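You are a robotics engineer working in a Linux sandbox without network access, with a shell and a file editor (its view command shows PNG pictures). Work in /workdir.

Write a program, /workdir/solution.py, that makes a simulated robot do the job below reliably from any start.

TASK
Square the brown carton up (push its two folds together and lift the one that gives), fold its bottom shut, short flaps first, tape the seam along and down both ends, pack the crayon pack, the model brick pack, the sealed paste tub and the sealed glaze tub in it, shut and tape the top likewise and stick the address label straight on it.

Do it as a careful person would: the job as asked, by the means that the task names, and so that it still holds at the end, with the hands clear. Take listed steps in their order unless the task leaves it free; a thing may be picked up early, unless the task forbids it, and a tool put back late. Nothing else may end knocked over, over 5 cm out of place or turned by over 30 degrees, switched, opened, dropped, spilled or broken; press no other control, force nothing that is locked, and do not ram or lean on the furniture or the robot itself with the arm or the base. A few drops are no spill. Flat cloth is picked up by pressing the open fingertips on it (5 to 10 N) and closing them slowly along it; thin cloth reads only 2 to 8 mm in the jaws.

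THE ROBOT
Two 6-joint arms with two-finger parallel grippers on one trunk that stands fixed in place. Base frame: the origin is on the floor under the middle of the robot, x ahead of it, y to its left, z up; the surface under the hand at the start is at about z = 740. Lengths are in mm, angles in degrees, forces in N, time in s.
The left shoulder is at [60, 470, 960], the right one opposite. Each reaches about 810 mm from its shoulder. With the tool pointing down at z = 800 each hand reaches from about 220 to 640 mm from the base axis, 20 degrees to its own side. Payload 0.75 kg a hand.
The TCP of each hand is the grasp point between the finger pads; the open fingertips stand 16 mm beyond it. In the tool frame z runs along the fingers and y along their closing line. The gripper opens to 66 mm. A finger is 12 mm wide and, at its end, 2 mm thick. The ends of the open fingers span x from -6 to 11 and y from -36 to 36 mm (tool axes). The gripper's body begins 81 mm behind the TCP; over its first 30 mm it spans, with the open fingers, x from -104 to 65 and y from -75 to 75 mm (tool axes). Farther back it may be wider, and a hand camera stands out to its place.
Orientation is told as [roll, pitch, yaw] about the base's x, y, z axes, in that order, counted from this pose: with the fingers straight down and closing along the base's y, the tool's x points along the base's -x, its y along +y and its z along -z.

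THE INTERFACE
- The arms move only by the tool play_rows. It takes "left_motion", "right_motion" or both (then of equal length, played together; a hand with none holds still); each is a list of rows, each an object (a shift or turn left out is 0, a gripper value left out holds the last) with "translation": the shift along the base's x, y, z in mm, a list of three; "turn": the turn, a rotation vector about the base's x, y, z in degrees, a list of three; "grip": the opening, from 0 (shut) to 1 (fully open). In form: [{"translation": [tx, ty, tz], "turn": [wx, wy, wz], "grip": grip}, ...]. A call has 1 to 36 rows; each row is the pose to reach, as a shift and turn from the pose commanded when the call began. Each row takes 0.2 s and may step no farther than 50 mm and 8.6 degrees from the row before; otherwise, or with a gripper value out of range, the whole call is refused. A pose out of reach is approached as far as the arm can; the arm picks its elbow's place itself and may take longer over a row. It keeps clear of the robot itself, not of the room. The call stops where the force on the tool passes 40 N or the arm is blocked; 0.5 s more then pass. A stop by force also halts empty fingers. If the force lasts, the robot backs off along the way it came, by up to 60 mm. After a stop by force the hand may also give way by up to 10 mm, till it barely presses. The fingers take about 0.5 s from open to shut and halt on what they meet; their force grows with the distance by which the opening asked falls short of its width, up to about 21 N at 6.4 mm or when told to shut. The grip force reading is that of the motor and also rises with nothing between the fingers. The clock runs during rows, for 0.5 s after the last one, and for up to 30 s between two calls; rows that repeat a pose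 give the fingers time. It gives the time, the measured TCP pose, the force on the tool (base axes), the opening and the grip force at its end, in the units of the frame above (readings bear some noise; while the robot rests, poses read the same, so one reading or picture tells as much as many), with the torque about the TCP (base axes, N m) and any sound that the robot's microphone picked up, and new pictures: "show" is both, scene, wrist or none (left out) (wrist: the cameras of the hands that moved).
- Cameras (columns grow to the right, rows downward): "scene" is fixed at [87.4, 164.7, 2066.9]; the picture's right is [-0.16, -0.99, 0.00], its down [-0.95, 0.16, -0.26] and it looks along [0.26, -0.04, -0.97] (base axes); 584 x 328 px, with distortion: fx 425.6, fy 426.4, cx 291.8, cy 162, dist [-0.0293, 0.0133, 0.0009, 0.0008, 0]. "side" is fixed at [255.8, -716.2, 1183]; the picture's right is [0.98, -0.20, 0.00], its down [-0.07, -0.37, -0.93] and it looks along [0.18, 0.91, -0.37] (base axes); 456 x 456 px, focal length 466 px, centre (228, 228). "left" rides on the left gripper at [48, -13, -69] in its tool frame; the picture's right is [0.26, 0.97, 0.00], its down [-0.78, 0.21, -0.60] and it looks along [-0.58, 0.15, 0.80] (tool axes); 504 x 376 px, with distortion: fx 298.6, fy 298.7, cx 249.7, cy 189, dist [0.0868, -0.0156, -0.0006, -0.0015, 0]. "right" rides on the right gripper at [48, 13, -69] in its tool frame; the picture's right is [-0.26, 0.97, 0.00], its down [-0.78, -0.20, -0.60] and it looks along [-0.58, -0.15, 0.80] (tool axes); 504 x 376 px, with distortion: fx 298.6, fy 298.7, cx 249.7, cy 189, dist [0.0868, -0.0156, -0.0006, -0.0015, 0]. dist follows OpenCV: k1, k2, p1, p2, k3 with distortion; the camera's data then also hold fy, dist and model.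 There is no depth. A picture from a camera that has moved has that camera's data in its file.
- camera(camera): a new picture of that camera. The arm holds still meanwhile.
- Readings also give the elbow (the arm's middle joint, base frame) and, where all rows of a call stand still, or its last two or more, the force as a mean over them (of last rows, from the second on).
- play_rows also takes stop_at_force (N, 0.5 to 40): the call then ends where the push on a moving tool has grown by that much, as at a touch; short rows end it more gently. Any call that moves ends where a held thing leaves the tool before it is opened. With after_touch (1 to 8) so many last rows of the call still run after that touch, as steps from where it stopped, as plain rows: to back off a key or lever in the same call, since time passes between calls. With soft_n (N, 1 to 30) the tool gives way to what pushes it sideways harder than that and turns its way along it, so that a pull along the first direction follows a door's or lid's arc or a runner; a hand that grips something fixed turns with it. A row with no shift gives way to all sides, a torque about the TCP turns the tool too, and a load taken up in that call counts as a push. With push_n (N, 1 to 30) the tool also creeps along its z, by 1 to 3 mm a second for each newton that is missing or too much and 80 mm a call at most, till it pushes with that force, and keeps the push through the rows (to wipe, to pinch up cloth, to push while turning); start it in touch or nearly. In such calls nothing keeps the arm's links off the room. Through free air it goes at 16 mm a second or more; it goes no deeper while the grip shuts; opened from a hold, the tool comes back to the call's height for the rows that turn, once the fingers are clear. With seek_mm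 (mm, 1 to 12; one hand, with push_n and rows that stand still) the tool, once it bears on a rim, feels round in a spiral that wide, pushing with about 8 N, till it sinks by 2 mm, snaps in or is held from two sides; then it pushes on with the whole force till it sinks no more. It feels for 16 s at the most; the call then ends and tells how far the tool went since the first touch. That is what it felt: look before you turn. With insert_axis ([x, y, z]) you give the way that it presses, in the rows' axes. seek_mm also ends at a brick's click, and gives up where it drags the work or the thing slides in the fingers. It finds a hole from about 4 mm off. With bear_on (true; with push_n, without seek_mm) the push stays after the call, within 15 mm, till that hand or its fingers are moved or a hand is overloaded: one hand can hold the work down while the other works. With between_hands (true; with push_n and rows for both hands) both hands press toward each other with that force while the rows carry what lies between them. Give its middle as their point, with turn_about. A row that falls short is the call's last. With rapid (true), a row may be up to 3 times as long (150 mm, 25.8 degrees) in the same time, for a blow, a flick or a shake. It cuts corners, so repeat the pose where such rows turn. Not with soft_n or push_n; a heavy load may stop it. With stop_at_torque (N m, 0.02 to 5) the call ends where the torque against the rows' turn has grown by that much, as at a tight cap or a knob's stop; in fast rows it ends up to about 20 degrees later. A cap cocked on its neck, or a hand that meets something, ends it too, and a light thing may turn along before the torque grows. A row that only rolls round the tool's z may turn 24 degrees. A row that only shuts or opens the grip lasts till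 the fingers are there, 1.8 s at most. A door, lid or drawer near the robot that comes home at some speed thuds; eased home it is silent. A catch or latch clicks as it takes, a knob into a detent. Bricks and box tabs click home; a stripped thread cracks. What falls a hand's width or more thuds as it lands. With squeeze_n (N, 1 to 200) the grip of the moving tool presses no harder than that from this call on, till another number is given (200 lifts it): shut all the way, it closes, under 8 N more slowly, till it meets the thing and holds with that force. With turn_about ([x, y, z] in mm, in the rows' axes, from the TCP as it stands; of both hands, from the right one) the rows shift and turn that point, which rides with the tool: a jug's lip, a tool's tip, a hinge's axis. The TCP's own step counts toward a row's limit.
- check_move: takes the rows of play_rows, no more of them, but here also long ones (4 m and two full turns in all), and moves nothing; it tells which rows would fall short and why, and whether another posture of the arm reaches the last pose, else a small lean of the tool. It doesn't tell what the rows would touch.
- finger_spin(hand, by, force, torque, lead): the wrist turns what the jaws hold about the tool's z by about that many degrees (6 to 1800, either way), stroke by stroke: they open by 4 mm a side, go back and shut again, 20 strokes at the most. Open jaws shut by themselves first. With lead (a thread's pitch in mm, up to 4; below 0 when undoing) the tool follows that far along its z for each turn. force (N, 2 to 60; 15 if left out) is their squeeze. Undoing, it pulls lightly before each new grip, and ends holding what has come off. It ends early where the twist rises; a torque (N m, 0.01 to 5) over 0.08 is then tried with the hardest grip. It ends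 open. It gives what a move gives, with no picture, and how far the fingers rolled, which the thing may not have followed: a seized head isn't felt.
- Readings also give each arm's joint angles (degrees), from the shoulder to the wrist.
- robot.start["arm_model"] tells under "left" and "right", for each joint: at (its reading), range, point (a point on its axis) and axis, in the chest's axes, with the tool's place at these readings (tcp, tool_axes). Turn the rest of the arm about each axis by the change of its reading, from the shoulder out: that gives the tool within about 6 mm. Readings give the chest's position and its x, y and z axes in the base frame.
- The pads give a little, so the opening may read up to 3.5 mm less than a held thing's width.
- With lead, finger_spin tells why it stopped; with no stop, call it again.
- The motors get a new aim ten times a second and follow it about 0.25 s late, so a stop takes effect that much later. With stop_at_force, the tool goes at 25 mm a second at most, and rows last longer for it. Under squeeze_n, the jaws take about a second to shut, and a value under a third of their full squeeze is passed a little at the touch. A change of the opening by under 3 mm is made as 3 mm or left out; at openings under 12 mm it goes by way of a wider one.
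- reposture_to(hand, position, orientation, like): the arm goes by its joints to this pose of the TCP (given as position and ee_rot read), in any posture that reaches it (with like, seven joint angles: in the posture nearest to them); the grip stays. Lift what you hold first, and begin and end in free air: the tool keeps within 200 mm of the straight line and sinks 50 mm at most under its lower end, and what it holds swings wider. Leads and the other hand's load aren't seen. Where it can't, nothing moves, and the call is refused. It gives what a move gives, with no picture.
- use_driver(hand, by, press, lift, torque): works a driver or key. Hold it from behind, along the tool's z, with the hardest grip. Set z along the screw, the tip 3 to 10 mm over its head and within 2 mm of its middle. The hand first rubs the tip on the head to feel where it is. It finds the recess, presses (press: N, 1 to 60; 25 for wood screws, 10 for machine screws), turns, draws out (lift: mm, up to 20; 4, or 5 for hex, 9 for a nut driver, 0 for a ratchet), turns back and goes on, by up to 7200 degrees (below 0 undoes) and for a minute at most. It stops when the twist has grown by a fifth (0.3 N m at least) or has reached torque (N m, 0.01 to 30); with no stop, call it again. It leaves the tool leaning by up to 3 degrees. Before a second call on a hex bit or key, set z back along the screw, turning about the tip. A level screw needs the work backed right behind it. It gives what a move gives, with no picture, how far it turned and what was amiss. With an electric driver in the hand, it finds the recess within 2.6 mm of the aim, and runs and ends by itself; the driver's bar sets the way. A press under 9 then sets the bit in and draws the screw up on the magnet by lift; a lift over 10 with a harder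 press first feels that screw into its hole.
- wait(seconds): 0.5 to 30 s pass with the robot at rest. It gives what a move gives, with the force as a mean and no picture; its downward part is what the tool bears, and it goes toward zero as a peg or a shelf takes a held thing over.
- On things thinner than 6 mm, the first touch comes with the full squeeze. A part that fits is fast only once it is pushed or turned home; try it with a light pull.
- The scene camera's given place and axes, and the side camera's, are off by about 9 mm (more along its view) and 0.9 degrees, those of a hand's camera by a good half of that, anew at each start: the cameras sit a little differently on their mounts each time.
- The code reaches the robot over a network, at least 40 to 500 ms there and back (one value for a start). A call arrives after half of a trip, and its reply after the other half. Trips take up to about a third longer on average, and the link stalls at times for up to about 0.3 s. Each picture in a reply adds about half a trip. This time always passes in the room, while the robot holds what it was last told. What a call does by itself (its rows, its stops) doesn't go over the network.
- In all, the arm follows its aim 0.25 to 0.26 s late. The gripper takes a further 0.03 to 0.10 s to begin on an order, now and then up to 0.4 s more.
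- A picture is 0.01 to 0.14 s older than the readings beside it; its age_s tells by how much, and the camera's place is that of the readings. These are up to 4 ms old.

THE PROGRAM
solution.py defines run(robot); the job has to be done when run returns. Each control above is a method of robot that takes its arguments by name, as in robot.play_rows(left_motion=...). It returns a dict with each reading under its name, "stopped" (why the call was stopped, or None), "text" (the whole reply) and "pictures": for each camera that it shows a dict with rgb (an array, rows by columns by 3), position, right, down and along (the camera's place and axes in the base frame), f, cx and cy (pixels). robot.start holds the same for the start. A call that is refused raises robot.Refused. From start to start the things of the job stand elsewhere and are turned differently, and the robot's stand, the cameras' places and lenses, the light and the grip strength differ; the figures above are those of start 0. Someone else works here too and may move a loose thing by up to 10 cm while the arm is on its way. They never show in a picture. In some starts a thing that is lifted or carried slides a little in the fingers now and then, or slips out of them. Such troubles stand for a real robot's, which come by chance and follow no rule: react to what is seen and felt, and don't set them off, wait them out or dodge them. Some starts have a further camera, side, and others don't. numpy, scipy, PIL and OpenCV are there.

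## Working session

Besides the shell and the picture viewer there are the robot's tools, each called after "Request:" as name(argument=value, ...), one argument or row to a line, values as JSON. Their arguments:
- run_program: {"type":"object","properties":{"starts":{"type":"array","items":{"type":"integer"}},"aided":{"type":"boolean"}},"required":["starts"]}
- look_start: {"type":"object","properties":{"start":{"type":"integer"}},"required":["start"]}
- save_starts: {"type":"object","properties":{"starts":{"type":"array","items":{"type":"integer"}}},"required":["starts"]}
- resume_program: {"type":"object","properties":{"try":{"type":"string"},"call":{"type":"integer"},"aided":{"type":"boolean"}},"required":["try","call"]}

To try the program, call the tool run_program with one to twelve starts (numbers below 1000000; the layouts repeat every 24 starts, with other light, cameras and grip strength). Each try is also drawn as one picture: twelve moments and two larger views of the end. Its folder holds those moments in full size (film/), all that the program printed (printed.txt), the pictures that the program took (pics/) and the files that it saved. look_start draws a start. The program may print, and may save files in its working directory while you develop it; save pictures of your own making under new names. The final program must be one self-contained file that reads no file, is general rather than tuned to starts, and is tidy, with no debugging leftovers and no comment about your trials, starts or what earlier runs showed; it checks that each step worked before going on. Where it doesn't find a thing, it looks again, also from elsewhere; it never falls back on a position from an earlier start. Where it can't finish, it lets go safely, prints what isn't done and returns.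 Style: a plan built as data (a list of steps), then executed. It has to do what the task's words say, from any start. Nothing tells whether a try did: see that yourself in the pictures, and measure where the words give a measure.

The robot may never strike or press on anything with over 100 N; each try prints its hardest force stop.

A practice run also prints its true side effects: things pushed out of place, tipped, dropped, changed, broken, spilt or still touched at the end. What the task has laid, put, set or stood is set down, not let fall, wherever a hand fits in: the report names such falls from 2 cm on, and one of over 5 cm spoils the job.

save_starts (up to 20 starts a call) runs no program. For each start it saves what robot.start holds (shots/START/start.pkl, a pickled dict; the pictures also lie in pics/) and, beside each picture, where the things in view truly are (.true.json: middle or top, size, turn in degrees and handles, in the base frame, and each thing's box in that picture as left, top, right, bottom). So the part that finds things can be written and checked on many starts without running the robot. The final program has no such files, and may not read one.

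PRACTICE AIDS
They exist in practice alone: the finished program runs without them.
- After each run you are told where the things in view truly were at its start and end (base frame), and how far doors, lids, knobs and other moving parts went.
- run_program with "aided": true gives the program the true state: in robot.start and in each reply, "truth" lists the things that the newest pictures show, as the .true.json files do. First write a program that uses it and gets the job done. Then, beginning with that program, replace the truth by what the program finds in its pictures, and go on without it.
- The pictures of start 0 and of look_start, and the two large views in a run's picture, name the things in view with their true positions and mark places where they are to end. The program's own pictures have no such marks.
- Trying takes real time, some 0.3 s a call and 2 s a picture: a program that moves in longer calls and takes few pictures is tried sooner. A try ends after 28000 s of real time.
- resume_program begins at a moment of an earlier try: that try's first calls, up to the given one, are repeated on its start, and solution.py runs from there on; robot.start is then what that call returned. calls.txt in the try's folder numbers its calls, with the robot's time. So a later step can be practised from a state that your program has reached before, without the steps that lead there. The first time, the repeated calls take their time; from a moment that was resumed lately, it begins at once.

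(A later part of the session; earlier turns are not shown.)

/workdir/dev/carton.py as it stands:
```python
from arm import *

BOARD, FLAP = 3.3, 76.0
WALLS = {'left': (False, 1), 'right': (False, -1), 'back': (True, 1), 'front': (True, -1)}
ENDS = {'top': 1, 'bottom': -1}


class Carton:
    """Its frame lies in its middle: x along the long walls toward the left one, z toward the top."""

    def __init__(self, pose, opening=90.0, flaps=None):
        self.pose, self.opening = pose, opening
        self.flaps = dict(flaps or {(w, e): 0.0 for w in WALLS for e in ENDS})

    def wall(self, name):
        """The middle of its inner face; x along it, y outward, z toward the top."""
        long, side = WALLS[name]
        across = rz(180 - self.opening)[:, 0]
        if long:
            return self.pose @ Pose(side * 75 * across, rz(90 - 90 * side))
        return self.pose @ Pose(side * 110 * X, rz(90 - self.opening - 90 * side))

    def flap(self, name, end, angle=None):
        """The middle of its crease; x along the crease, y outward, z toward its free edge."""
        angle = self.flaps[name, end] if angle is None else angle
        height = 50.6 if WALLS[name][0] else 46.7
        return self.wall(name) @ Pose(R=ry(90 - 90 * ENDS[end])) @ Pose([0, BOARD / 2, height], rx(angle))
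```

View /workdir/m.png

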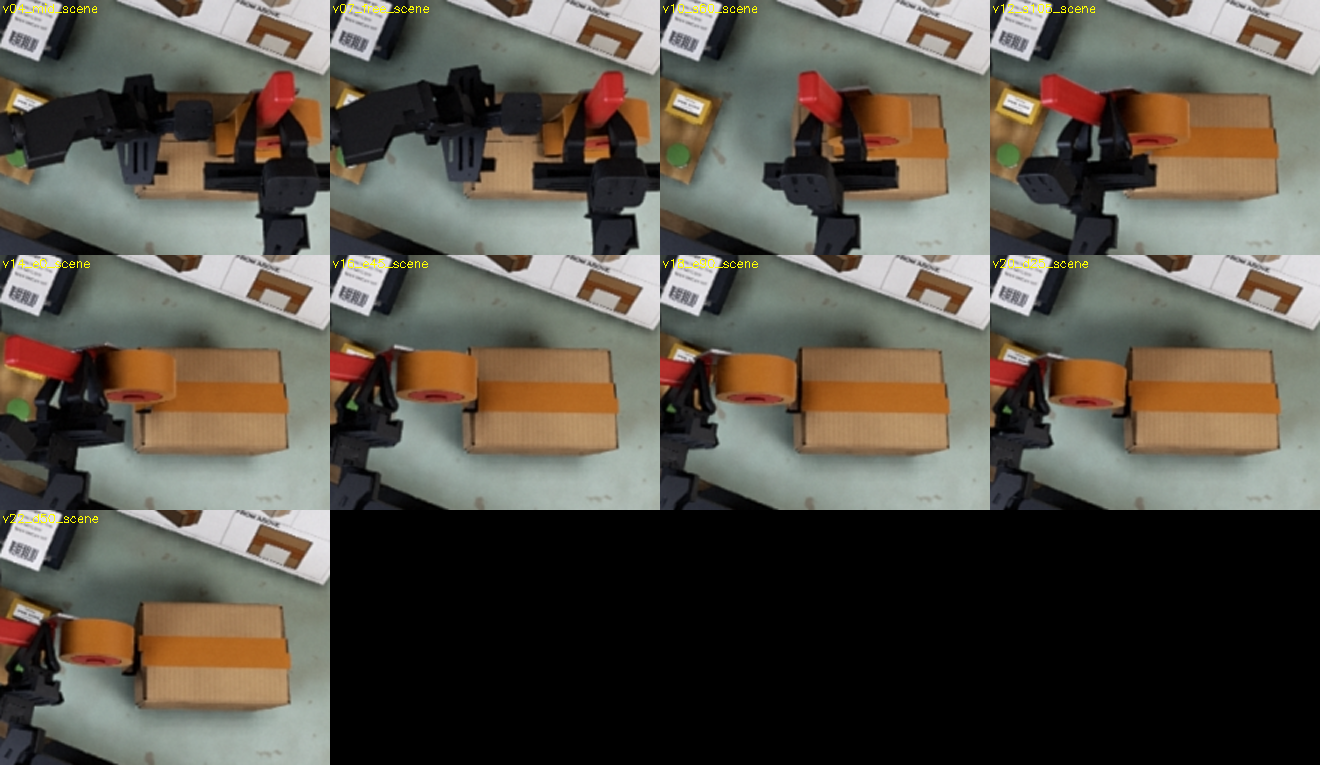

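```bash
cd /workdir; ls; ls dev; wc -l dev/*.py
```

```text
dev
log.txt
m.png
pics
runs
shots
solution.py
start0
tmp
__pycache__
an_err.py
an_err2.py
an_fric.py
arm.py
cal2223.pkl
carton.py
crop.py
dbg.py
dry.py
exp_cal.py
fit_finger.py
fit_flat.py
lay.py
lib0.py
mkcal.py
mont.py
rect.py
show.sh
top.py
vis0.py
world.py
   15 dev/an_err.py
   36 dev/an_err2.py
   17 dev/an_fric.py
  277 dev/arm.py
   27 dev/carton.py
    7 dev/crop.py
  232 dev/dbg.py
   20 dev/dry.py
   30 dev/exp_cal.py
   61 dev/fit_finger.py
   66 dev/fit_flat.py
   29 dev/lay.py
  178 dev/lib0.py
   17 dev/mkcal.py
   13 dev/mont.py
   26 dev/rect.py
   17 dev/top.py
   24 dev/vis0.py
  103 dev/world.py
 1195 total
```

```bash
cd /workdir; cat dev/arm.py
```

```text
import numpy as np, cv2
from scipy.optimize import least_squares
from scipy.spatial.transform import Rotation

A = np.array
X, Y, Z = np.eye(3)
DOWN = np.diag([-1.0, 1.0, -1.0])
TABLE = 740.0


def unit(v):
    v = np.asarray(v, float)
    return v / np.linalg.norm(v)


def rx(a):
    c, s = np.cos(np.radians(a)), np.sin(np.radians(a))
    return A([[1.0, 0, 0], [0, c, -s], [0, s, c]])


def ry(a):
    c, s = np.cos(np.radians(a)), np.sin(np.radians(a))
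    return A([[c, 0, s], [0, 1.0, 0], [-s, 0, c]])


def rz(a):
    c, s = np.cos(np.radians(a)), np.sin(np.radians(a))
    return A([[c, -s, 0], [s, c, 0], [0, 0, 1.0]])


def turn(w):
    return cv2.Rodrigues(np.radians(np.asarray(w, float)))[0]


def turn_of(R):
    return np.degrees(Rotation.from_matrix(R).as_rotvec())


def wrap(a, period=360.0):
    return (a + period / 2) % period - period / 2


class Pose:
    """A place (mm) and three axes (the columns of R)."""

    def __init__(self, p=(0, 0, 0), R=None):
        self.p = np.asarray(p, float)
        self.R = np.eye(3) if R is None else R

    def __matmul__(self, other):
        return Pose(self.p + self.R @ other.p, self.R @ other.R)

    def __call__(self, points):
        return self.p + np.asarray(points, float) @ self.R.T

    def __add__(self, shift):
        return Pose(self.p + np.asarray(shift, float), self.R)

    def inv(self):
        return Pose(-self.R.T @ self.p, self.R.T)

    def toward(self, other, share):
        return Pose(self.p + (other.p - self.p) * share, turn(turn_of(other.R @ self.R.T) * share) @ self.R)

    def apart(self, other):
        return np.linalg.norm(other.p - self.p), np.linalg.norm(turn_of(other.R @ self.R.T))


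def axes(z, y):
    """Tool axes with the fingers along z and the closing line as near to y as may be."""
    z = unit(z)
    y = unit(np.asarray(y, float) - z * (z @ y))
    return np.column_stack([np.cross(y, z), y, z])


class Unreachable(Exception):
    pass


LIMITS = A([[-175, 175], [-104, 70], [8, 178], [-175, 175], [-105, 126], [-175, 175]], float)
UPPER, FORE, HAND = np.hypot(60, 300), 300.0, 199.7
GIVE = A([.69, .16, .15, .7, .5, 6.0])
FRICTION = A([.1, .72, .4, .17, .15, .17])


class Arm:
    def __init__(self, name):
        self.name = name
        self.side = 1.0 if name == 'right' else -1.0
        self.shoulder = A([60, -470 * self.side, 960.0])
        self.error = np.zeros(11)
        self.mount_error = np.zeros(6)
        self.q = self.goal = self.aim = None
        self.drift = np.zeros(6)
        self.trim = np.zeros(6)
        self.gap = 66.0
        self.load = None
        self.force, self.point = np.zeros(3), A([2.8, 0, 16])
        self.carried = np.zeros((0, 4))

    def chain(self, q):
        g = self.side
        upper = rz(g * q[0]) @ ry(q[1])
        fore = upper @ ry(q[2])
        elbow = self.shoulder + upper @ A([60, 0, 300.0])
        wrist = elbow + fore[:, 2] * FORE
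        rolled = fore @ rz(g * q[3])
        R = rolled @ ry(q[4]) @ rz(g * q[5])
        joints = [g * Z, upper[:, 1], upper[:, 1], g * fore[:, 2], rolled[:, 1], g * R[:, 2]]
        return Pose(wrist + R[:, 2] * HAND, R), elbow, wrist, joints

    def solve(self, pose, near):
        w = pose.p - pose.R[:, 2] * HAND - self.shoulder
        d = np.linalg.norm(w)
        if not 60 < d < UPPER + FORE - .01:
            raise Unreachable(self.name)
        swing = np.degrees(np.arctan2(w[1], w[0]))
        lean = np.degrees(np.arctan2(np.hypot(w[0], w[1]), w[2]))
        lift = lean - np.degrees(np.arccos((UPPER ** 2 + d * d - FORE ** 2) / (2 * UPPER * d)) + np.arctan2(60, 300))
        fore = lean + np.degrees(np.arccos((FORE ** 2 + d * d - UPPER ** 2) / (2 * FORE * d)))
        M = (rz(swing) @ ry(fore)).T @ pose.R
        bend = np.degrees(np.arccos(np.clip(M[2, 2], -1, 1)))
        roll, spin = np.degrees(np.arctan2([M[1, 2], M[2, 1]], [M[0, 2], -M[2, 0]])) * self.side
        both = [A([swing * self.side, lift, fore - lift, wrap(roll + k), s * bend, wrap(spin + k)])
                for s, k in ((1, 0), (-1, 180))]
        return min(both, key=lambda q: np.abs(q - near)[3:].sum())

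    def base(self, error):
        R = turn([error[9], error[10], 0])
        return Pose(self.shoulder - R @ self.shoulder + error[6:9], R)

    def fk(self, q, error=None):
        error = self.error if error is None else error
        return self.base(error) @ self.chain(q + error[:6])[0]

    def ik(self, pose, near=None):
        near = A([0, 0, 0, 0, 60.0, 0]) if near is None else near
        return self.solve(self.base(self.error).inv() @ pose, near + self.error[:6]) - self.error[:6]

    def sag(self, q, force=np.zeros(3)):
        """How far the joints give under the arm's weight, its load and a force that it exerts."""
        tool, elbow, wrist, joints = self.chain(q)
        loads = [(-7.8 * Z, self.shoulder * .35 + elbow * .65, 1), (-7.4 * Z, elbow * .45 + wrist * .55, 2),
                 (-6.9 * Z, tool([-15, 0, -130]), 5), (-force, tool(self.point), 5)]
        if self.load:
            loads.append((-9.81 * self.load[0] * Z, tool(self.load[1]), 5))
        pivots = A([self.shoulder, self.shoulder, elbow, wrist, wrist, wrist])
        torque = sum((np.cross(at - pivots, f) * joints).sum(1) * (np.arange(6) <= last) for f, at, last in loads)
        return GIVE * torque / 1000

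    def motor_aim(self, q, before, force=None):
        self.drift = np.clip(self.drift + (q - before) / .06, -1, 1)
        return self.chain(q - self.sag(q, self.force if force is None else force) + FRICTION * self.drift + self.trim)[0]

    @property
    def pose(self):
        return self.fk(self.q)

    @property
    def target(self):
        return self.fk(self.goal)


def room(q):
    return np.minimum(q - LIMITS[:, 0], LIMITS[:, 1] - q).min()


class Rig:
    def __init__(self, robot):
        self.robot = robot
        self.L, self.R = Arm('left'), Arm('right')
        self.arms = (self.L, self.R)
        self.stopped = None
        self.read(robot.start)
        for arm in self.arms:
            arm.goal = arm.q
            arm.aim = arm.chain(arm.q - arm.sag(arm.q))[0]

    def read(self, reply):
        self.reply = reply
        for arm in self.arms:
            q = np.delete(A(reply[arm.name + '_joint angles'], float), 2)
            R = Rotation.from_euler('xyz', reply[arm.name + '_ee_rot'], degrees=True).as_matrix() @ DOWN
            try:
                fine = arm.solve(Pose(reply[arm.name + '_position'], R), q)
            except Unreachable:
                fine = q
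            arm.q = fine if np.abs(fine - q).max() < .4 else q
            arm.gap = reply[arm.name + '_finger_gap']

    def sync(self, arm, q):
        arm.drift = np.zeros(6)
        arm.trim = np.zeros(6)
        arm.aim = arm.motor_aim(q, arm.q)
        angles = Rotation.from_matrix(arm.aim.R @ DOWN).as_euler('xyz', degrees=True)
        self.read(self.robot.reposture_to(hand=arm.name, position=arm.aim.p.tolist(), orientation=angles.tolist(), like=np.insert(q, 2, 0).tolist()))
        arm.goal = q

    def play(self, tracks, grips=None, hold=0, forces=None, **options):
        """tracks: for each arm its joint angles, row by row."""
        count = max(len(t) for t in tracks.values()) + hold
        rows = {}
        for arm, track in tracks.items():
            track = list(track) + [track[-1]] * (count - len(track))
            given = np.vstack([arm.force, (forces or {}).get(arm, arm.force)])
            at = np.arange(1, count + 1) / (count - hold) * (len(given) - 1)
            ramp = np.column_stack([np.interp(at, range(len(given)), f) for f in given.T])
            rows[arm] = [(q, arm.motor_aim(q, before, f)) for q, before, f in zip(track, [arm.goal] + track, ramp)]
            arm.force = given[-1]
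        for i in reversed(range(count)):
            before = {arm: rows[arm][i - 1] if i else (arm.goal, arm.aim) for arm in rows}
            parts = int(max(max(A(before[arm][1].apart(rows[arm][i][1])) / [48, 8.3]) for arm in rows)) + 1
            for arm, (q0, aim0) in before.items():
                q, aim = rows[arm][i]
                rows[arm][i:i] = [(q0 + (q - q0) * k / parts, aim0.toward(aim, k / parts)) for k in range(1, parts)]
            count += parts - 1
        done = 0
        while done < count:
            end = min(count, done + 36)
            for arm in rows:
                end = next((i for i in range(done + 1, end) if arm.aim.apart(rows[arm][i][1])[1] > 165), end)
            call = {}
            for arm in rows:
                grip = {'grip': float(np.clip(grips[arm] / 66, 0, 1))} if grips and arm in grips else {}
                call[arm.name + '_motion'] = [dict(translation=(aim.p - arm.aim.p).tolist(), turn=turn_of(aim.R @ arm.aim.R.T).tolist(), **grip) for _, aim in rows[arm][done:end]]
            self.read(self.robot.play_rows(**call, **options))
            self.stopped = self.reply['stopped']
            if self.stopped:
                print('STOP', self.stopped)
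                for arm in self.arms if 'measured one' in self.stopped else rows:
                    arm.goal, arm.drift, arm.force = arm.q, np.zeros(6), np.zeros(3)
                    arm.aim = arm.motor_aim(arm.q, arm.q)
                return False
            for arm in rows:
                arm.goal, arm.aim = rows[arm][end - 1]
            done = end
        return True

    def tracks(self, paths, speed, spin):
        paths = {arm: list(p) if isinstance(p, (list, tuple)) else [p] for arm, p in paths.items()}
        legs = max(len(p) for p in paths.values())
        paths = {arm: [arm.target] + p + [p[-1]] * (legs - len(p)) for arm, p in paths.items()}
        tracks = {arm: [arm.goal] for arm in paths}
        for i in range(legs):
            n = max(max(d / speed, a / spin) for d, a in (p[i].apart(p[i + 1]) for p in paths.values()))
            n = max(1, int(np.ceil(n * 5)))
            for arm, p in paths.items():
                for k in range(1, n + 1):
                    q = arm.ik(p[i].toward(p[i + 1], k / n), tracks[arm][-1])
                    if room(q) < 0 or np.abs(q - tracks[arm][-1]).max() > 40:
                        raise Unreachable(f'{arm.name} {q.round()}')
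                    tracks[arm].append(q)
        return {arm: t[1:] for arm, t in tracks.items()}

    def move(self, paths, speed=100, spin=25, **options):
        return self.play(self.tracks(paths, speed, spin), **options)

    def swing(self, goals, **options):
        """Straight in joint space."""
        n = 1
        for arm, q in goals.items():
            poses = [arm.fk(arm.goal + (q - arm.goal) * u) for u in np.linspace(0, 1, 11)]
            n = max(n, max(max(d / 30, a / 6) for d, a in (a.apart(b) for a, b in zip(poses, poses[1:]))) * 10)
        n = int(np.ceil(n))
        return self.play({arm: [arm.goal + (q - arm.goal) * k / n for k in range(1, n + 1)] for arm, q in goals.items()}, **options)

    def settle(self, *arms, tries=3, within=1.0):
        for _ in range(tries):
            off = [arm for arm in arms if any(A(arm.pose.apart(arm.target)) > [within, .4])]
            if not off:
                break
            for arm in off:
                arm.trim = arm.trim + np.clip(arm.goal - arm.q, -3, 3)
            self.play({arm: [arm.goal] for arm in off}, hold=1)

    def grip(self, gaps, hold=3, **options):
        return self.play({arm: [arm.goal] for arm in gaps}, grips=gaps, hold=hold, **options)
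```

```bash
cd /workdir; cat dev/dbg.py; cat solution.py
```

```text
import sys,pickle; sys.path.insert(0,'/workdir/dev')
from arm import *
np.set_printoptions(suppress=True,linewidth=200,precision=1)
LOG=open('log.txt','w')
def say(*a): print(*a,file=LOG,flush=True)
class Dev(Rig):
    def __init__(s,robot,start=22):
        s.tr={}; super().__init__(robot); c=pickle.load(open('/workdir/dev/cal2223.pkl','rb')); s.n=0
        for a in s.arms: a.error,a.mount=c[start,a.name]
    def read(s,r):
        super().read(r); s.now={t['name']:t for t in r.get('truth') or []}; s.tr.update(s.now)
    def cam(s,c,tag=None):
        r=s.robot.camera(camera=c); s.now={t['name']:t for t in r.get('truth') or []}; s.tr.update(s.now); pic=r['pictures'][c]
        if tag is not None:
            s.n+=1; im=pic['rgb'][:,:,::-1]
            cv2.imwrite('v%02d_%s_%s.png'%(s.n,tag,c),im[::-1,::-1] if c in('left','right') else im)
            if c in('left','right'): a=s.L if c=='left' else s.R; T=a.pose@a.mount; pickle.dump(dict(rgb=pic['rgb'],p=T.p,R=T.R,L=s.L.pose,Rt=s.R.pose,now=s.now),open('v%02d_%s_%s.pkl'%(s.n,tag,c),'wb'))
        return pic
    def rep(s,*arms):
        for a in arms or s.arms: say('   ',a.name[0],a.pose.p,'err',a.pose.p-a.target.p,'dq',a.q-a.goal,'F',s.reply[a.name+'_contact_force'],'gap',a.gap)
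    def ct(s,tag='',*cams):
        now={}
        for c in cams: s.cam(c,tag); now.update(s.now)
        if not cams: now=s.now
        o=[]
        for n,t in sorted(now.items()):
            if 'brown carton' in n:
                n=n[13:]
                if 'now' in t: o.append(''.join(w[0] for w in n.replace('back','kack').split())+'=%d'%t['now'])
                else: o.append('%s%s y%s t%s'%(n[:2],[int(v) for v in t.get('centre',t.get('top'))],t.get('yaw'),t.get('tilt','')))
            if 'gun' in n: o.append('gun%s y%s t%s'%(t['centre'],t['yaw'],t['tilt']))
        say(tag,'t=%.0f'%s.reply['time'],' '.join(o))
    def go(s,paths,**k):
        s.swing({a:a.ik(p) for a,p in paths.items()},**k)
def tilt(az,t,roll=0): return rz(az)@ry(-t)@DOWN@rz(roll)
def tipat(p,Rm,x=2.8,y=0): return Pose(A(p,float)-Rm@A([x,y,16]),Rm)
def lookpose(arm,eye,at,up):
    al=unit(A(at,float)-eye); dn=A(up,float); dn=unit(dn-al*(al@dn)); Rc=np.column_stack([np.cross(dn,al),dn,al])
    return Pose(eye,Rc)@arm.mount.inv()
def gunpose(p,az,lean):
    t=A([np.cos(np.radians(az)),np.sin(np.radians(az)),0]); c,s=np.cos(np.radians(lean)),np.sin(np.radians(lean))
    a=-Z*c-t*s; b=-t*c+Z*s
    return Pose(p,np.column_stack([a,b,np.cross(a,b)]))
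from carton import *
def true_carton(now,prev):
    """least squares of the carton model on the truth of the newest pictures"""
    c=Carton(prev.pose,prev.opening,prev.flaps); obs=[]
    for n,t in now.items():
        w=n.split()[2:]
        if not n.startswith('brown carton') or 'now' not in t: continue
        if w[1]=='wall':
            c.opening=180-t['now'] if w[0]=='back' else t['now']; obs.append((w[0],None,t))
        else: c.flaps[w[0],w[1]]=t['now']; obs.append((w[0],w[1],t))
    if len(obs)<2: return c
    def res(x):
        c.pose=Pose(prev.pose.p+x[:3],turn(x[3:])@prev.pose.R); r=[]
        for w,e,t in obs:
            if e: F=c.flap(w,e); r+=[F([0,0,38])-t['centre'],F.p-t['pivot'],np.cross(F.R[:,0],t['axis'])*80]
            else: F=c.wall(w); r+=[F([0,1.65,0])-t['centre'],np.cross(F.R[:,2],t['axis'])*80]
        return np.concatenate(r)
    s=least_squares(res,np.zeros(6)); c.rms=np.sqrt((res(s.x)**2).mean()); return c
def flat0(): return Carton(Pose([395,-85,745.9],np.column_stack([Y,Z,X])),2.0)
def ct(b,tag,*cams):
    now={}
    for c in cams: b.cam(c,tag); now.update(b.now)
    b.box=c=true_carton(now,getattr(b,'box',None) or flat0())
    say(tag,'t=%.0f'%b.reply['time'],'p',c.pose.p,'x',(c.pose.R[:,0]*100).round(),'z',(c.pose.R[:,2]*100).round(),'open %.1f'%c.opening,' '.join('%s%s=%.0f%s'%(w[0],e[0],v,'' if f'brown carton {w} {e} flap' in now else '?') for (w,e),v in c.flaps.items()),'rms %.1f'%getattr(c,'rms',-1))
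    return c
Dev.ct=ct
def spat(p,az,t,roll=90,gap=66):
    """the lower finger's tip at p"""
    Rm=tilt(az,t,roll); s=-np.sign(Rm[2,1]); return tipat(p,Rm,2.8,s*(gap/2+2.8))
def crack(b,dx=70):
    L,R=b.arms
    RD=tilt(45,10)
    b.sync(R,R.ik(tipat([395,-85,800],RD,7.7))); b.move({R:tipat([395,-85,746],RD,7.7)},speed=40)
    b.move({R:tipat([395+dx,-92,746],RD,7.7)},speed=40); b.move({R:R.target+[0,0,100]}); c=b.ct('drag','side','scene')
    pin=c.flap('front','bottom')([0,0,76]); u=c.pose.R[:,2]; v=c.pose.R[:,0]; pin=pin-v*25; pin[2]=0
    B=c.wall('front').p-v*110-u*100
    PL=lambda s,z,t=38:spat(pin+u*s+Z*z,-10,t,90,0)
    def PR(th,s,under=3.3,du=0):
        d=-v*np.cos(np.radians(th))+Z*np.sin(np.radians(th)); n=-v*np.sin(np.radians(th))-Z*np.cos(np.radians(th))
        return spat(B+d*(146.6-s)+n*under+u*du,65,40,90)
    b.sync(L,L.ik(PL(-8,830))); b.sync(R,R.ik(PR(2,-10)+[0,0,80]))
    b.move({L:PL(-8,760),R:PR(2,-10)+[0,0,15]},grips={L:0}); b.move({L:PL(-8,744),R:PR(2,-10,7.5)},speed=25)
    b.move({L:PL(3,743)},speed=15); b.move({L:PL(3,735)},speed=15); b.rep(L)
    b.move({R:PR(2,12,7.5)},speed=15); b.rep(R)
    b.move({R:[PR(th,15,7.5) for th in(6,12,20,30)]},speed=25); b.ct('cracked','side'); assert b.box.opening>15
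    b.move({L:[PL(3,735,t) for t in(42,46)]}); b.rep(L)
    return PL,PR
from world import *
def fixed22():
    B=lambda c,s,yaw=0:Block(Pose(c,rz(yaw)),s)
    return dict(table=B([600,0,640],[1600,2000,200]),bench=B([-120,0,735],[600,2000,200]),board=B([350,250,764],[170,200,48]),feeder=B([553,245,778],[126,120,78]),
      gun=B([421,-395,769],[307,125,58]),leaflet=Block(Pose([752,-85,868],ry(36)),[12,420,320]))
def space(b,arm,gap=None,skip=(),box=None,other=True):
    bl=dict(getattr(b,'fixed',None) or fixed22()); box=box or getattr(b,'box',None)
    if box: bl.update(blocks_of(box))
    o=b.L if arm is b.R else b.R
    return Space(arm,{k:v for k,v in bl.items() if k not in skip},balls(o,o.goal,o.gap) if other else None,gap)
def follow(arm,path,near):
    qs=[arm.ik(path[0],near)]
    for p,n in zip(path,path[1:]):
        m=int(max(A(p.apart(n))/[15,4]))+1
        for k in range(1,m+1): qs.append(arm.ik(p.toward(n,k/m),qs[-1]))
    qs=A(qs)
    if min(room(q) for q in qs)<0 or (len(qs)>1 and np.abs(np.diff(qs,axis=0)).max()>25): raise Unreachable(str(qs[[0,-1]].round()))
    return qs
def postures(arm,path):
    out=[]; q=arm.ik(path[0]); 
    for near in(q,A([*q[:3],wrap(q[3]+180),-q[4],wrap(q[5]+180)])):
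        try: out.append(follow(arm,path,near))
        except Unreachable as e: pass
    return out
def travel(b,arm,path,gap=None,**k):
    """to the first pose of path, in a posture that can follow it"""
    if isinstance(path,Pose): path=[path]
    c=postures(arm,path)
    if not c: raise Unreachable('no posture '+str([arm.ik(p).round() for p in path]))
    qs=max(c,key=lambda qs:min(min(room(q) for q in qs),20)*10-np.abs(qs[0]-arm.goal).sum()*.1)
    sp=space(b,arm,gap,**k); way=sp.route(arm.goal,qs[0])
    d=sp.distances(qs[0]); say('  travel',arm.name[0],len(way),qs[0].round(),qs[-1].round(),'clear %.0f'%d.min(),sp.names[d.argmin()])
    if gap is not None: b.grip({arm:gap},hold=3)
    for q in way: b.swing({arm:q})
    say('   off',arm.q-arm.goal); b.sync(arm,way[-1])
def check(b,arm,path,gap,tag='',**k):
    try: c=postures(arm,path)
    except Unreachable: c=[]
    sp=space(b,arm,gap,**k)
    for qs in c:
        d=A([sp.distances(q,False) for q in qs]).min(0); f=A([sp.distances(q) for q in qs]).min(0)
        print(tag,qs[0].round(),qs[-1].round(),'room %.0f'%min(room(q) for q in qs),'J5 %.0f'%np.abs(qs[:,4]).min(),'body %.0f'%d.min(),sp.names[d.argmin()],'fing',{sp.names[i]:int(f[i]) for i in np.argsort(f)[:3]})
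    if not c: print(tag,'none')
Dev.travel=travel; Dev.space=space; Dev.check=check
class Fake:
    def __init__(s,start=22): s.start=pickle.load(open(f'/workdir/shots/{start}/start.pkl','rb'))
def lying(x,y,th):
    c=Carton(Pose([0,0,0],np.column_stack([Y,Z,X])),th); c.pose=c.pose+(A([x,y,743.3])-c.wall('front').p); return c
def pinch(c,w,e,along,deep,lean,roll=0):
    """tool pose for a pinch on a flap; the tool leans in the flap's plane"""
    F=c.flap(w,e); return F@Pose([along,0,76-deep],ry(180+lean)@rz(roll))
def corners(c):
    return np.vstack([B.pose(A([[i,j,k] for i in(-.5,.5) for j in(-.5,.5) for k in(-.5,.5)])*B.size) for B in blocks_of(c).values()])
def standup(b,spot=(495,-60)):
    L,R=b.arms; c=b.box
    piv=c.flap('front','top')([0,1.65,76]); ax=c.pose.R[:,0]
    G=pinch(c,'back','bottom',0,15,33,0)
    def rot(a,P): return Pose(piv)@Pose(R=turn(ax*a))@Pose(-piv)@P
    start=Pose(G.p,rot(28,G).R)+[0,0,15]
    path=[start@Pose([0,0,-50]),start]+[Pose(rot(a,G).p,rot(28,G).R)+[0,0,15*(1-a/28)] for a in(7,14,21,28)]
    b.travel(R,path,gap=60); b.move({R:path[1:2]},speed=50); b.move({R:path[2:]},speed=60,grips={R:30}); b.ct('hooked','side')
    b.grip({R:0},hold=4); c=b.ct('pinched','side','scene'); b.rep(R)
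    held=R.pose.inv()@c.pose
    up=Pose([spot[0],spot[1],740+126.6],np.column_stack([Y,X,-Z])); up=up+(A([*spot,0])-Carton(up,c.opening).wall('back').p)*[1,1,0]
    end=up@held.inv()
    b.move({R:R.target+[0,0,40]})
    q1=R.ik(end+[0,0,50],A([0,0,0,R.goal[3],60,R.goal[5]])); say(R.goal,q1)
    for u in np.linspace(0,1,4):
        P=corners(Carton(R.fk(R.goal+(q1-R.goal)*u)@held,c.opening)); say('   ',P.min(0),P.max(0))
    b.swing({R:q1}); b.rep(R); c=b.ct('hung','side','scene')
    held=R.target.inv()@c.pose
    b.move({R:up@held.inv()},speed=40); b.rep(R); b.ct('stood','side','scene')
def stand(x,y,th=90,yaw=0,up=False):
    """yaw 0: long axis along y, left wall to the left"""
    return Carton(Pose([x,y,740+(53.9 if up else 126.6)],rz(yaw)@(np.column_stack([Y,-X,Z]) if up else np.column_stack([Y,X,-Z]))),th)
def resumed(robot,box):
    b=Dev(robot); b.box=box; b.fixed=fixed22()
    for a in b.arms: b.sync(a,a.q)
    return b
def azim(v): return np.degrees(np.arctan2(v[1],v[0]))
def sq(c,th=90):
    """upright copy"""
    s=np.sign(c.pose.R[2,2]); x=unit(c.pose.R[:,0]*[1,1,0]); return Carton(Pose(c.pose.p,np.column_stack([x,np.cross(s*Z,x),s*Z])),th,c.flaps)
def straddle(c,w,e,h,g,t=24,roll=-90,out=0):
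    """outer fingertip on the wall's outer face, h under the crease"""
    F=c.flap(w,e,0); Rm=tilt(azim(-F.R[:,1]),t,roll); s=np.sign(Rm[:,1]@F.R[:,1])
    return tipat(F([0,1.65+out,-h]),Rm,2.8,s*g/2)
GUN_GRIP=Pose([562.5,-445.5,769]).inv()@tipat([378,-412,744],DOWN)
def tape_path(mid,az,down=50,press=0,l0=10,l1=55,l2=30):
    t=A([np.cos(np.radians(az)),np.sin(np.radians(az)),0]); r=12-press; H=113.3; out=[]
    P=lambda s,z,l:gunpose(mid+t*s+Z*z,az,l)
    out+=[P(-H-r,-down,l0),P(-H-r,0,l0)]
    out+=[P(-H-r*np.cos(a),r*np.sin(a),l0) for a in np.radians([30,60,90])]
    out+=[P(-H+60,r,l0),P(H,r,l1)]+[P(H+r*np.cos(a),r*np.sin(a),l1) for a in np.radians([60,30,0])]+[P(H+r,-down,l1),P(H+r+5,-down,l2)]
    return out
GUN_BALLS=A([(0,0,z,14) for z in(-18,0,18)]+[(-14,22,z,9) for z in(-20,0,20)]+[(-45,12,0,30)]+[(-105.5+30*np.cos(a),60.5+30*np.sin(a),0,32) for a in np.arange(6)*np.pi/3]+[(a,33.5,0,19) for a in(-180,-215,-250,-280)],float)
def hold_gun(b,grip=GUN_GRIP):
    b.R.load=(.3,grip.inv()([-110,35,0])); b.R.carried=np.column_stack([grip.inv()(GUN_BALLS[:,:3]),GUN_BALLS[:,3]]); b.fixed.pop('gun',None)
def true_grip(b,tag='',cams=('scene','side')):
    t=None
    for c in cams: b.cam(c,tag or None); t=b.now.get('red tape gun',t)
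    if t is None: say('no gun'); return getattr(b,'gg',GUN_GRIP)
    G=lambda x:Pose(GUN_GRIP.p+[x[1],0,x[2]],ry(x[0])@GUN_GRIP.R)
    def res(x):
        g=b.R.pose@G(x).inv(); return np.r_[g([-141.5,50.5,0])-t['centre'],g([-235.5,33.5,0])-t['handles'][0],2*(np.degrees(np.arccos(g.R[2,2]))-t['tilt'])]
    s=least_squares(res,np.zeros(3)); b.gg=G(s.x); say('  grip',s.x,'res',np.abs(s.fun).max().round(1),'roller',(b.R.pose@b.gg.inv()).p); return b.gg
def others(b):
    for n,t in b.now.items():
        if not any(k in n for k in('brown carton','pack','tub','feeder','board','gun','leaflet')): say('   +',t)
def taus(b,a):
    tool,el,wr,J=a.chain(a.q); piv=[a.shoulder,a.shoulder,el,wr,wr,wr]
    F=A(b.reply[a.name+'_contact_force']); T=A(b.reply[a.name+'_ft_torque'])
    tau=A([j@(T+np.cross(tool.p-p,F)/1000) for j,p in zip(J,piv)]); d=a.q-a.solve(a.aim,a.q)
    say('      tau',np.round(tau,2).tolist(),'q-cmd',np.round(d,2).tolist())
def carry(b,goal,e='bottom'):
    L,R=b.arms; c=sq(b.box); G=pinch(c,'back',e,0,15,30,180); G2=pinch(goal,'back',e,0,15,30,180)
    b.travel(R,[G@Pose([0,0,-45]),G,G2],gap=30); b.move({R:G},speed=50); b.settle(R); b.grip({R:0},hold=4)
    b.move({R:[G+[0,0,3],G2+[0,0,3],G2]},speed=50); b.settle(R); b.grip({R:30}); b.move({R:G2@Pose([0,0,-60])})
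    b.box=Carton(goal.pose,90,c.flaps); return b.ct('carried','scene','side')
def overfold(b,e='bottom'):
    L,R=b.arms; c=sq(b.box)
    S=lambda h,g,out=1:{a:straddle(c,w,e,h,g,24,r,out) for a,w,r in((L,'left',-90),(R,'right',90))}
    for a in(R,L): b.travel(a,[S(-60,60)[a],S(38,60)[a]],gap=60)
    b.move(S(-20,60,4)); b.settle(L,R); b.move(S(36,60),speed=30)
    for g in(50,40,30,22,17,17): b.move(S(37,g),speed=30,grips={L:g,R:g},hold=2)
    b.robot.wait(seconds=3); b.move(S(37,60,3),speed=30,grips={L:60,R:60}); b.move(S(-70,60,3))
    b.box.flaps['left',e]=b.box.flaps['right',e]=90; return b.ct('overfolded','side','scene')
def fold_long(b,e='bottom',tl=46,roll=-25):
    L,R=b.arms; c=sq(b.box); az=azim(c.pose.R[:,0]); t=c.pose.R[:,0]; co=lambda a:np.cos(np.radians(a))
    far,near=('back','front') if c.pose.R[0,1]>0 else ('front','back')
    F=lambda ang,out=4.5,r=62:{a:tipat(c.flap(w,e,ang)([0,out,r])+t*s*13*co(ang),tilt(z,38+(tl-38)*co(ang),roll*co(ang))) for a,w,z,s in((R,far,az,1),(L,near,az+180,-1))}
    N=lambda ang,f=7:{a:-c.flap(w,e,ang).R[:,1]*f for a,w in((R,far),(L,near))}
    O=lambda ang:F(ang,9*co(ang)+1,62-ang/8)
    for a in(R,L): b.travel(a,[F(0,22)[a],F(45)[a],F(92)[a]],gap=0)
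    b.move(F(0,16)); b.settle(L,R)
    for ang in(15,30,45,60,75,90): b.move(O(ang),speed=40,forces=N(ang))
    b.move(O(92),forces=N(90,11)); b.ct('shut','scene'); b.robot.wait(seconds=4)
    for ang,f in((70,3),(50,0),(35,0)): b.move(O(ang),speed=40,forces=N(ang,f))
    b.move({a:a.target+[0,0,40] for a in b.arms}); b.box.flaps['back',e]=b.box.flaps['front',e]=52; return b.ct('long','scene','side')
GUN_GRIP=Pose([562.5,-445.5,769]).inv()@tipat([378,-412,744],DOWN@rz(180))
def hold_gun(b,grip=GUN_GRIP):
    b.R.load=(.3,grip.inv()([-110,35,0])); b.R.carried=np.column_stack([grip.inv()(GUN_BALLS[:,:3]),GUN_BALLS[:,3]]); b.fixed.pop('gun',None)
import sys; sys.path.insert(0,'/workdir/dev')
from dbg import *
def run(robot):
    b=resumed(robot,stand(422,-117,90,20)); L,R=b.arms; e='bottom'; b.box.flaps.update({('left',e):88,('right',e):88,('back',e):90,('front',e):90}); hold_gun(b); c=sq(b.ct('start','scene','side'))
    az=azim(c.pose.R[:,0]); t=c.pose.R[:,0]; mid=c.pose([0,0,-52.3])
    H=lambda z,s=75,tl=30:tipat(mid+t*s+Z*z,tilt(az+180,tl,0),7.7)
    g=true_grip(b); R.point=g.inv().p
    P=lambda s,z,l:gunpose(mid+t*s+Z*z,az,l)@g
    b.move({L:H(0),R:P(-50,12,10)},speed=25,forces={L:-Z*28,R:-Z*8})
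    def st(tag):
        b.ct(tag,'side','scene'); true_grip(b,cams=('scene',)); b.rep(R); taus(b,R)
    b.move({R:P(0,12,5)},speed=25); st('mid'); b.cam('left','mid')
    b.move({L:H(40,85)},speed=40,forces={L:0*Z}); st('free'); b.cam('left','free')
    b.move({L:tipat([330,250,1010],tilt(-60,10,0))})
    b.move({R:P(60,12,20)},speed=25); st('s60')
    b.move({R:P(105,12,30)},speed=25); st('s105')
    for a,l,f in((0,40,4),(45,55,2),(90,60,1)):
        u=np.radians(a); b.move({R:P(113.3+12*np.sin(u),12*np.cos(u),l)},speed=15,forces={R:-t*f*np.sin(u)-Z*f*np.cos(u)}); st('e%d'%a)
    b.move({R:P(125.3,-25,60)},speed=20,forces={R:-t*2}); st('d25')
    b.move({R:P(125.3,-50,60)},speed=20); st('d50')
```

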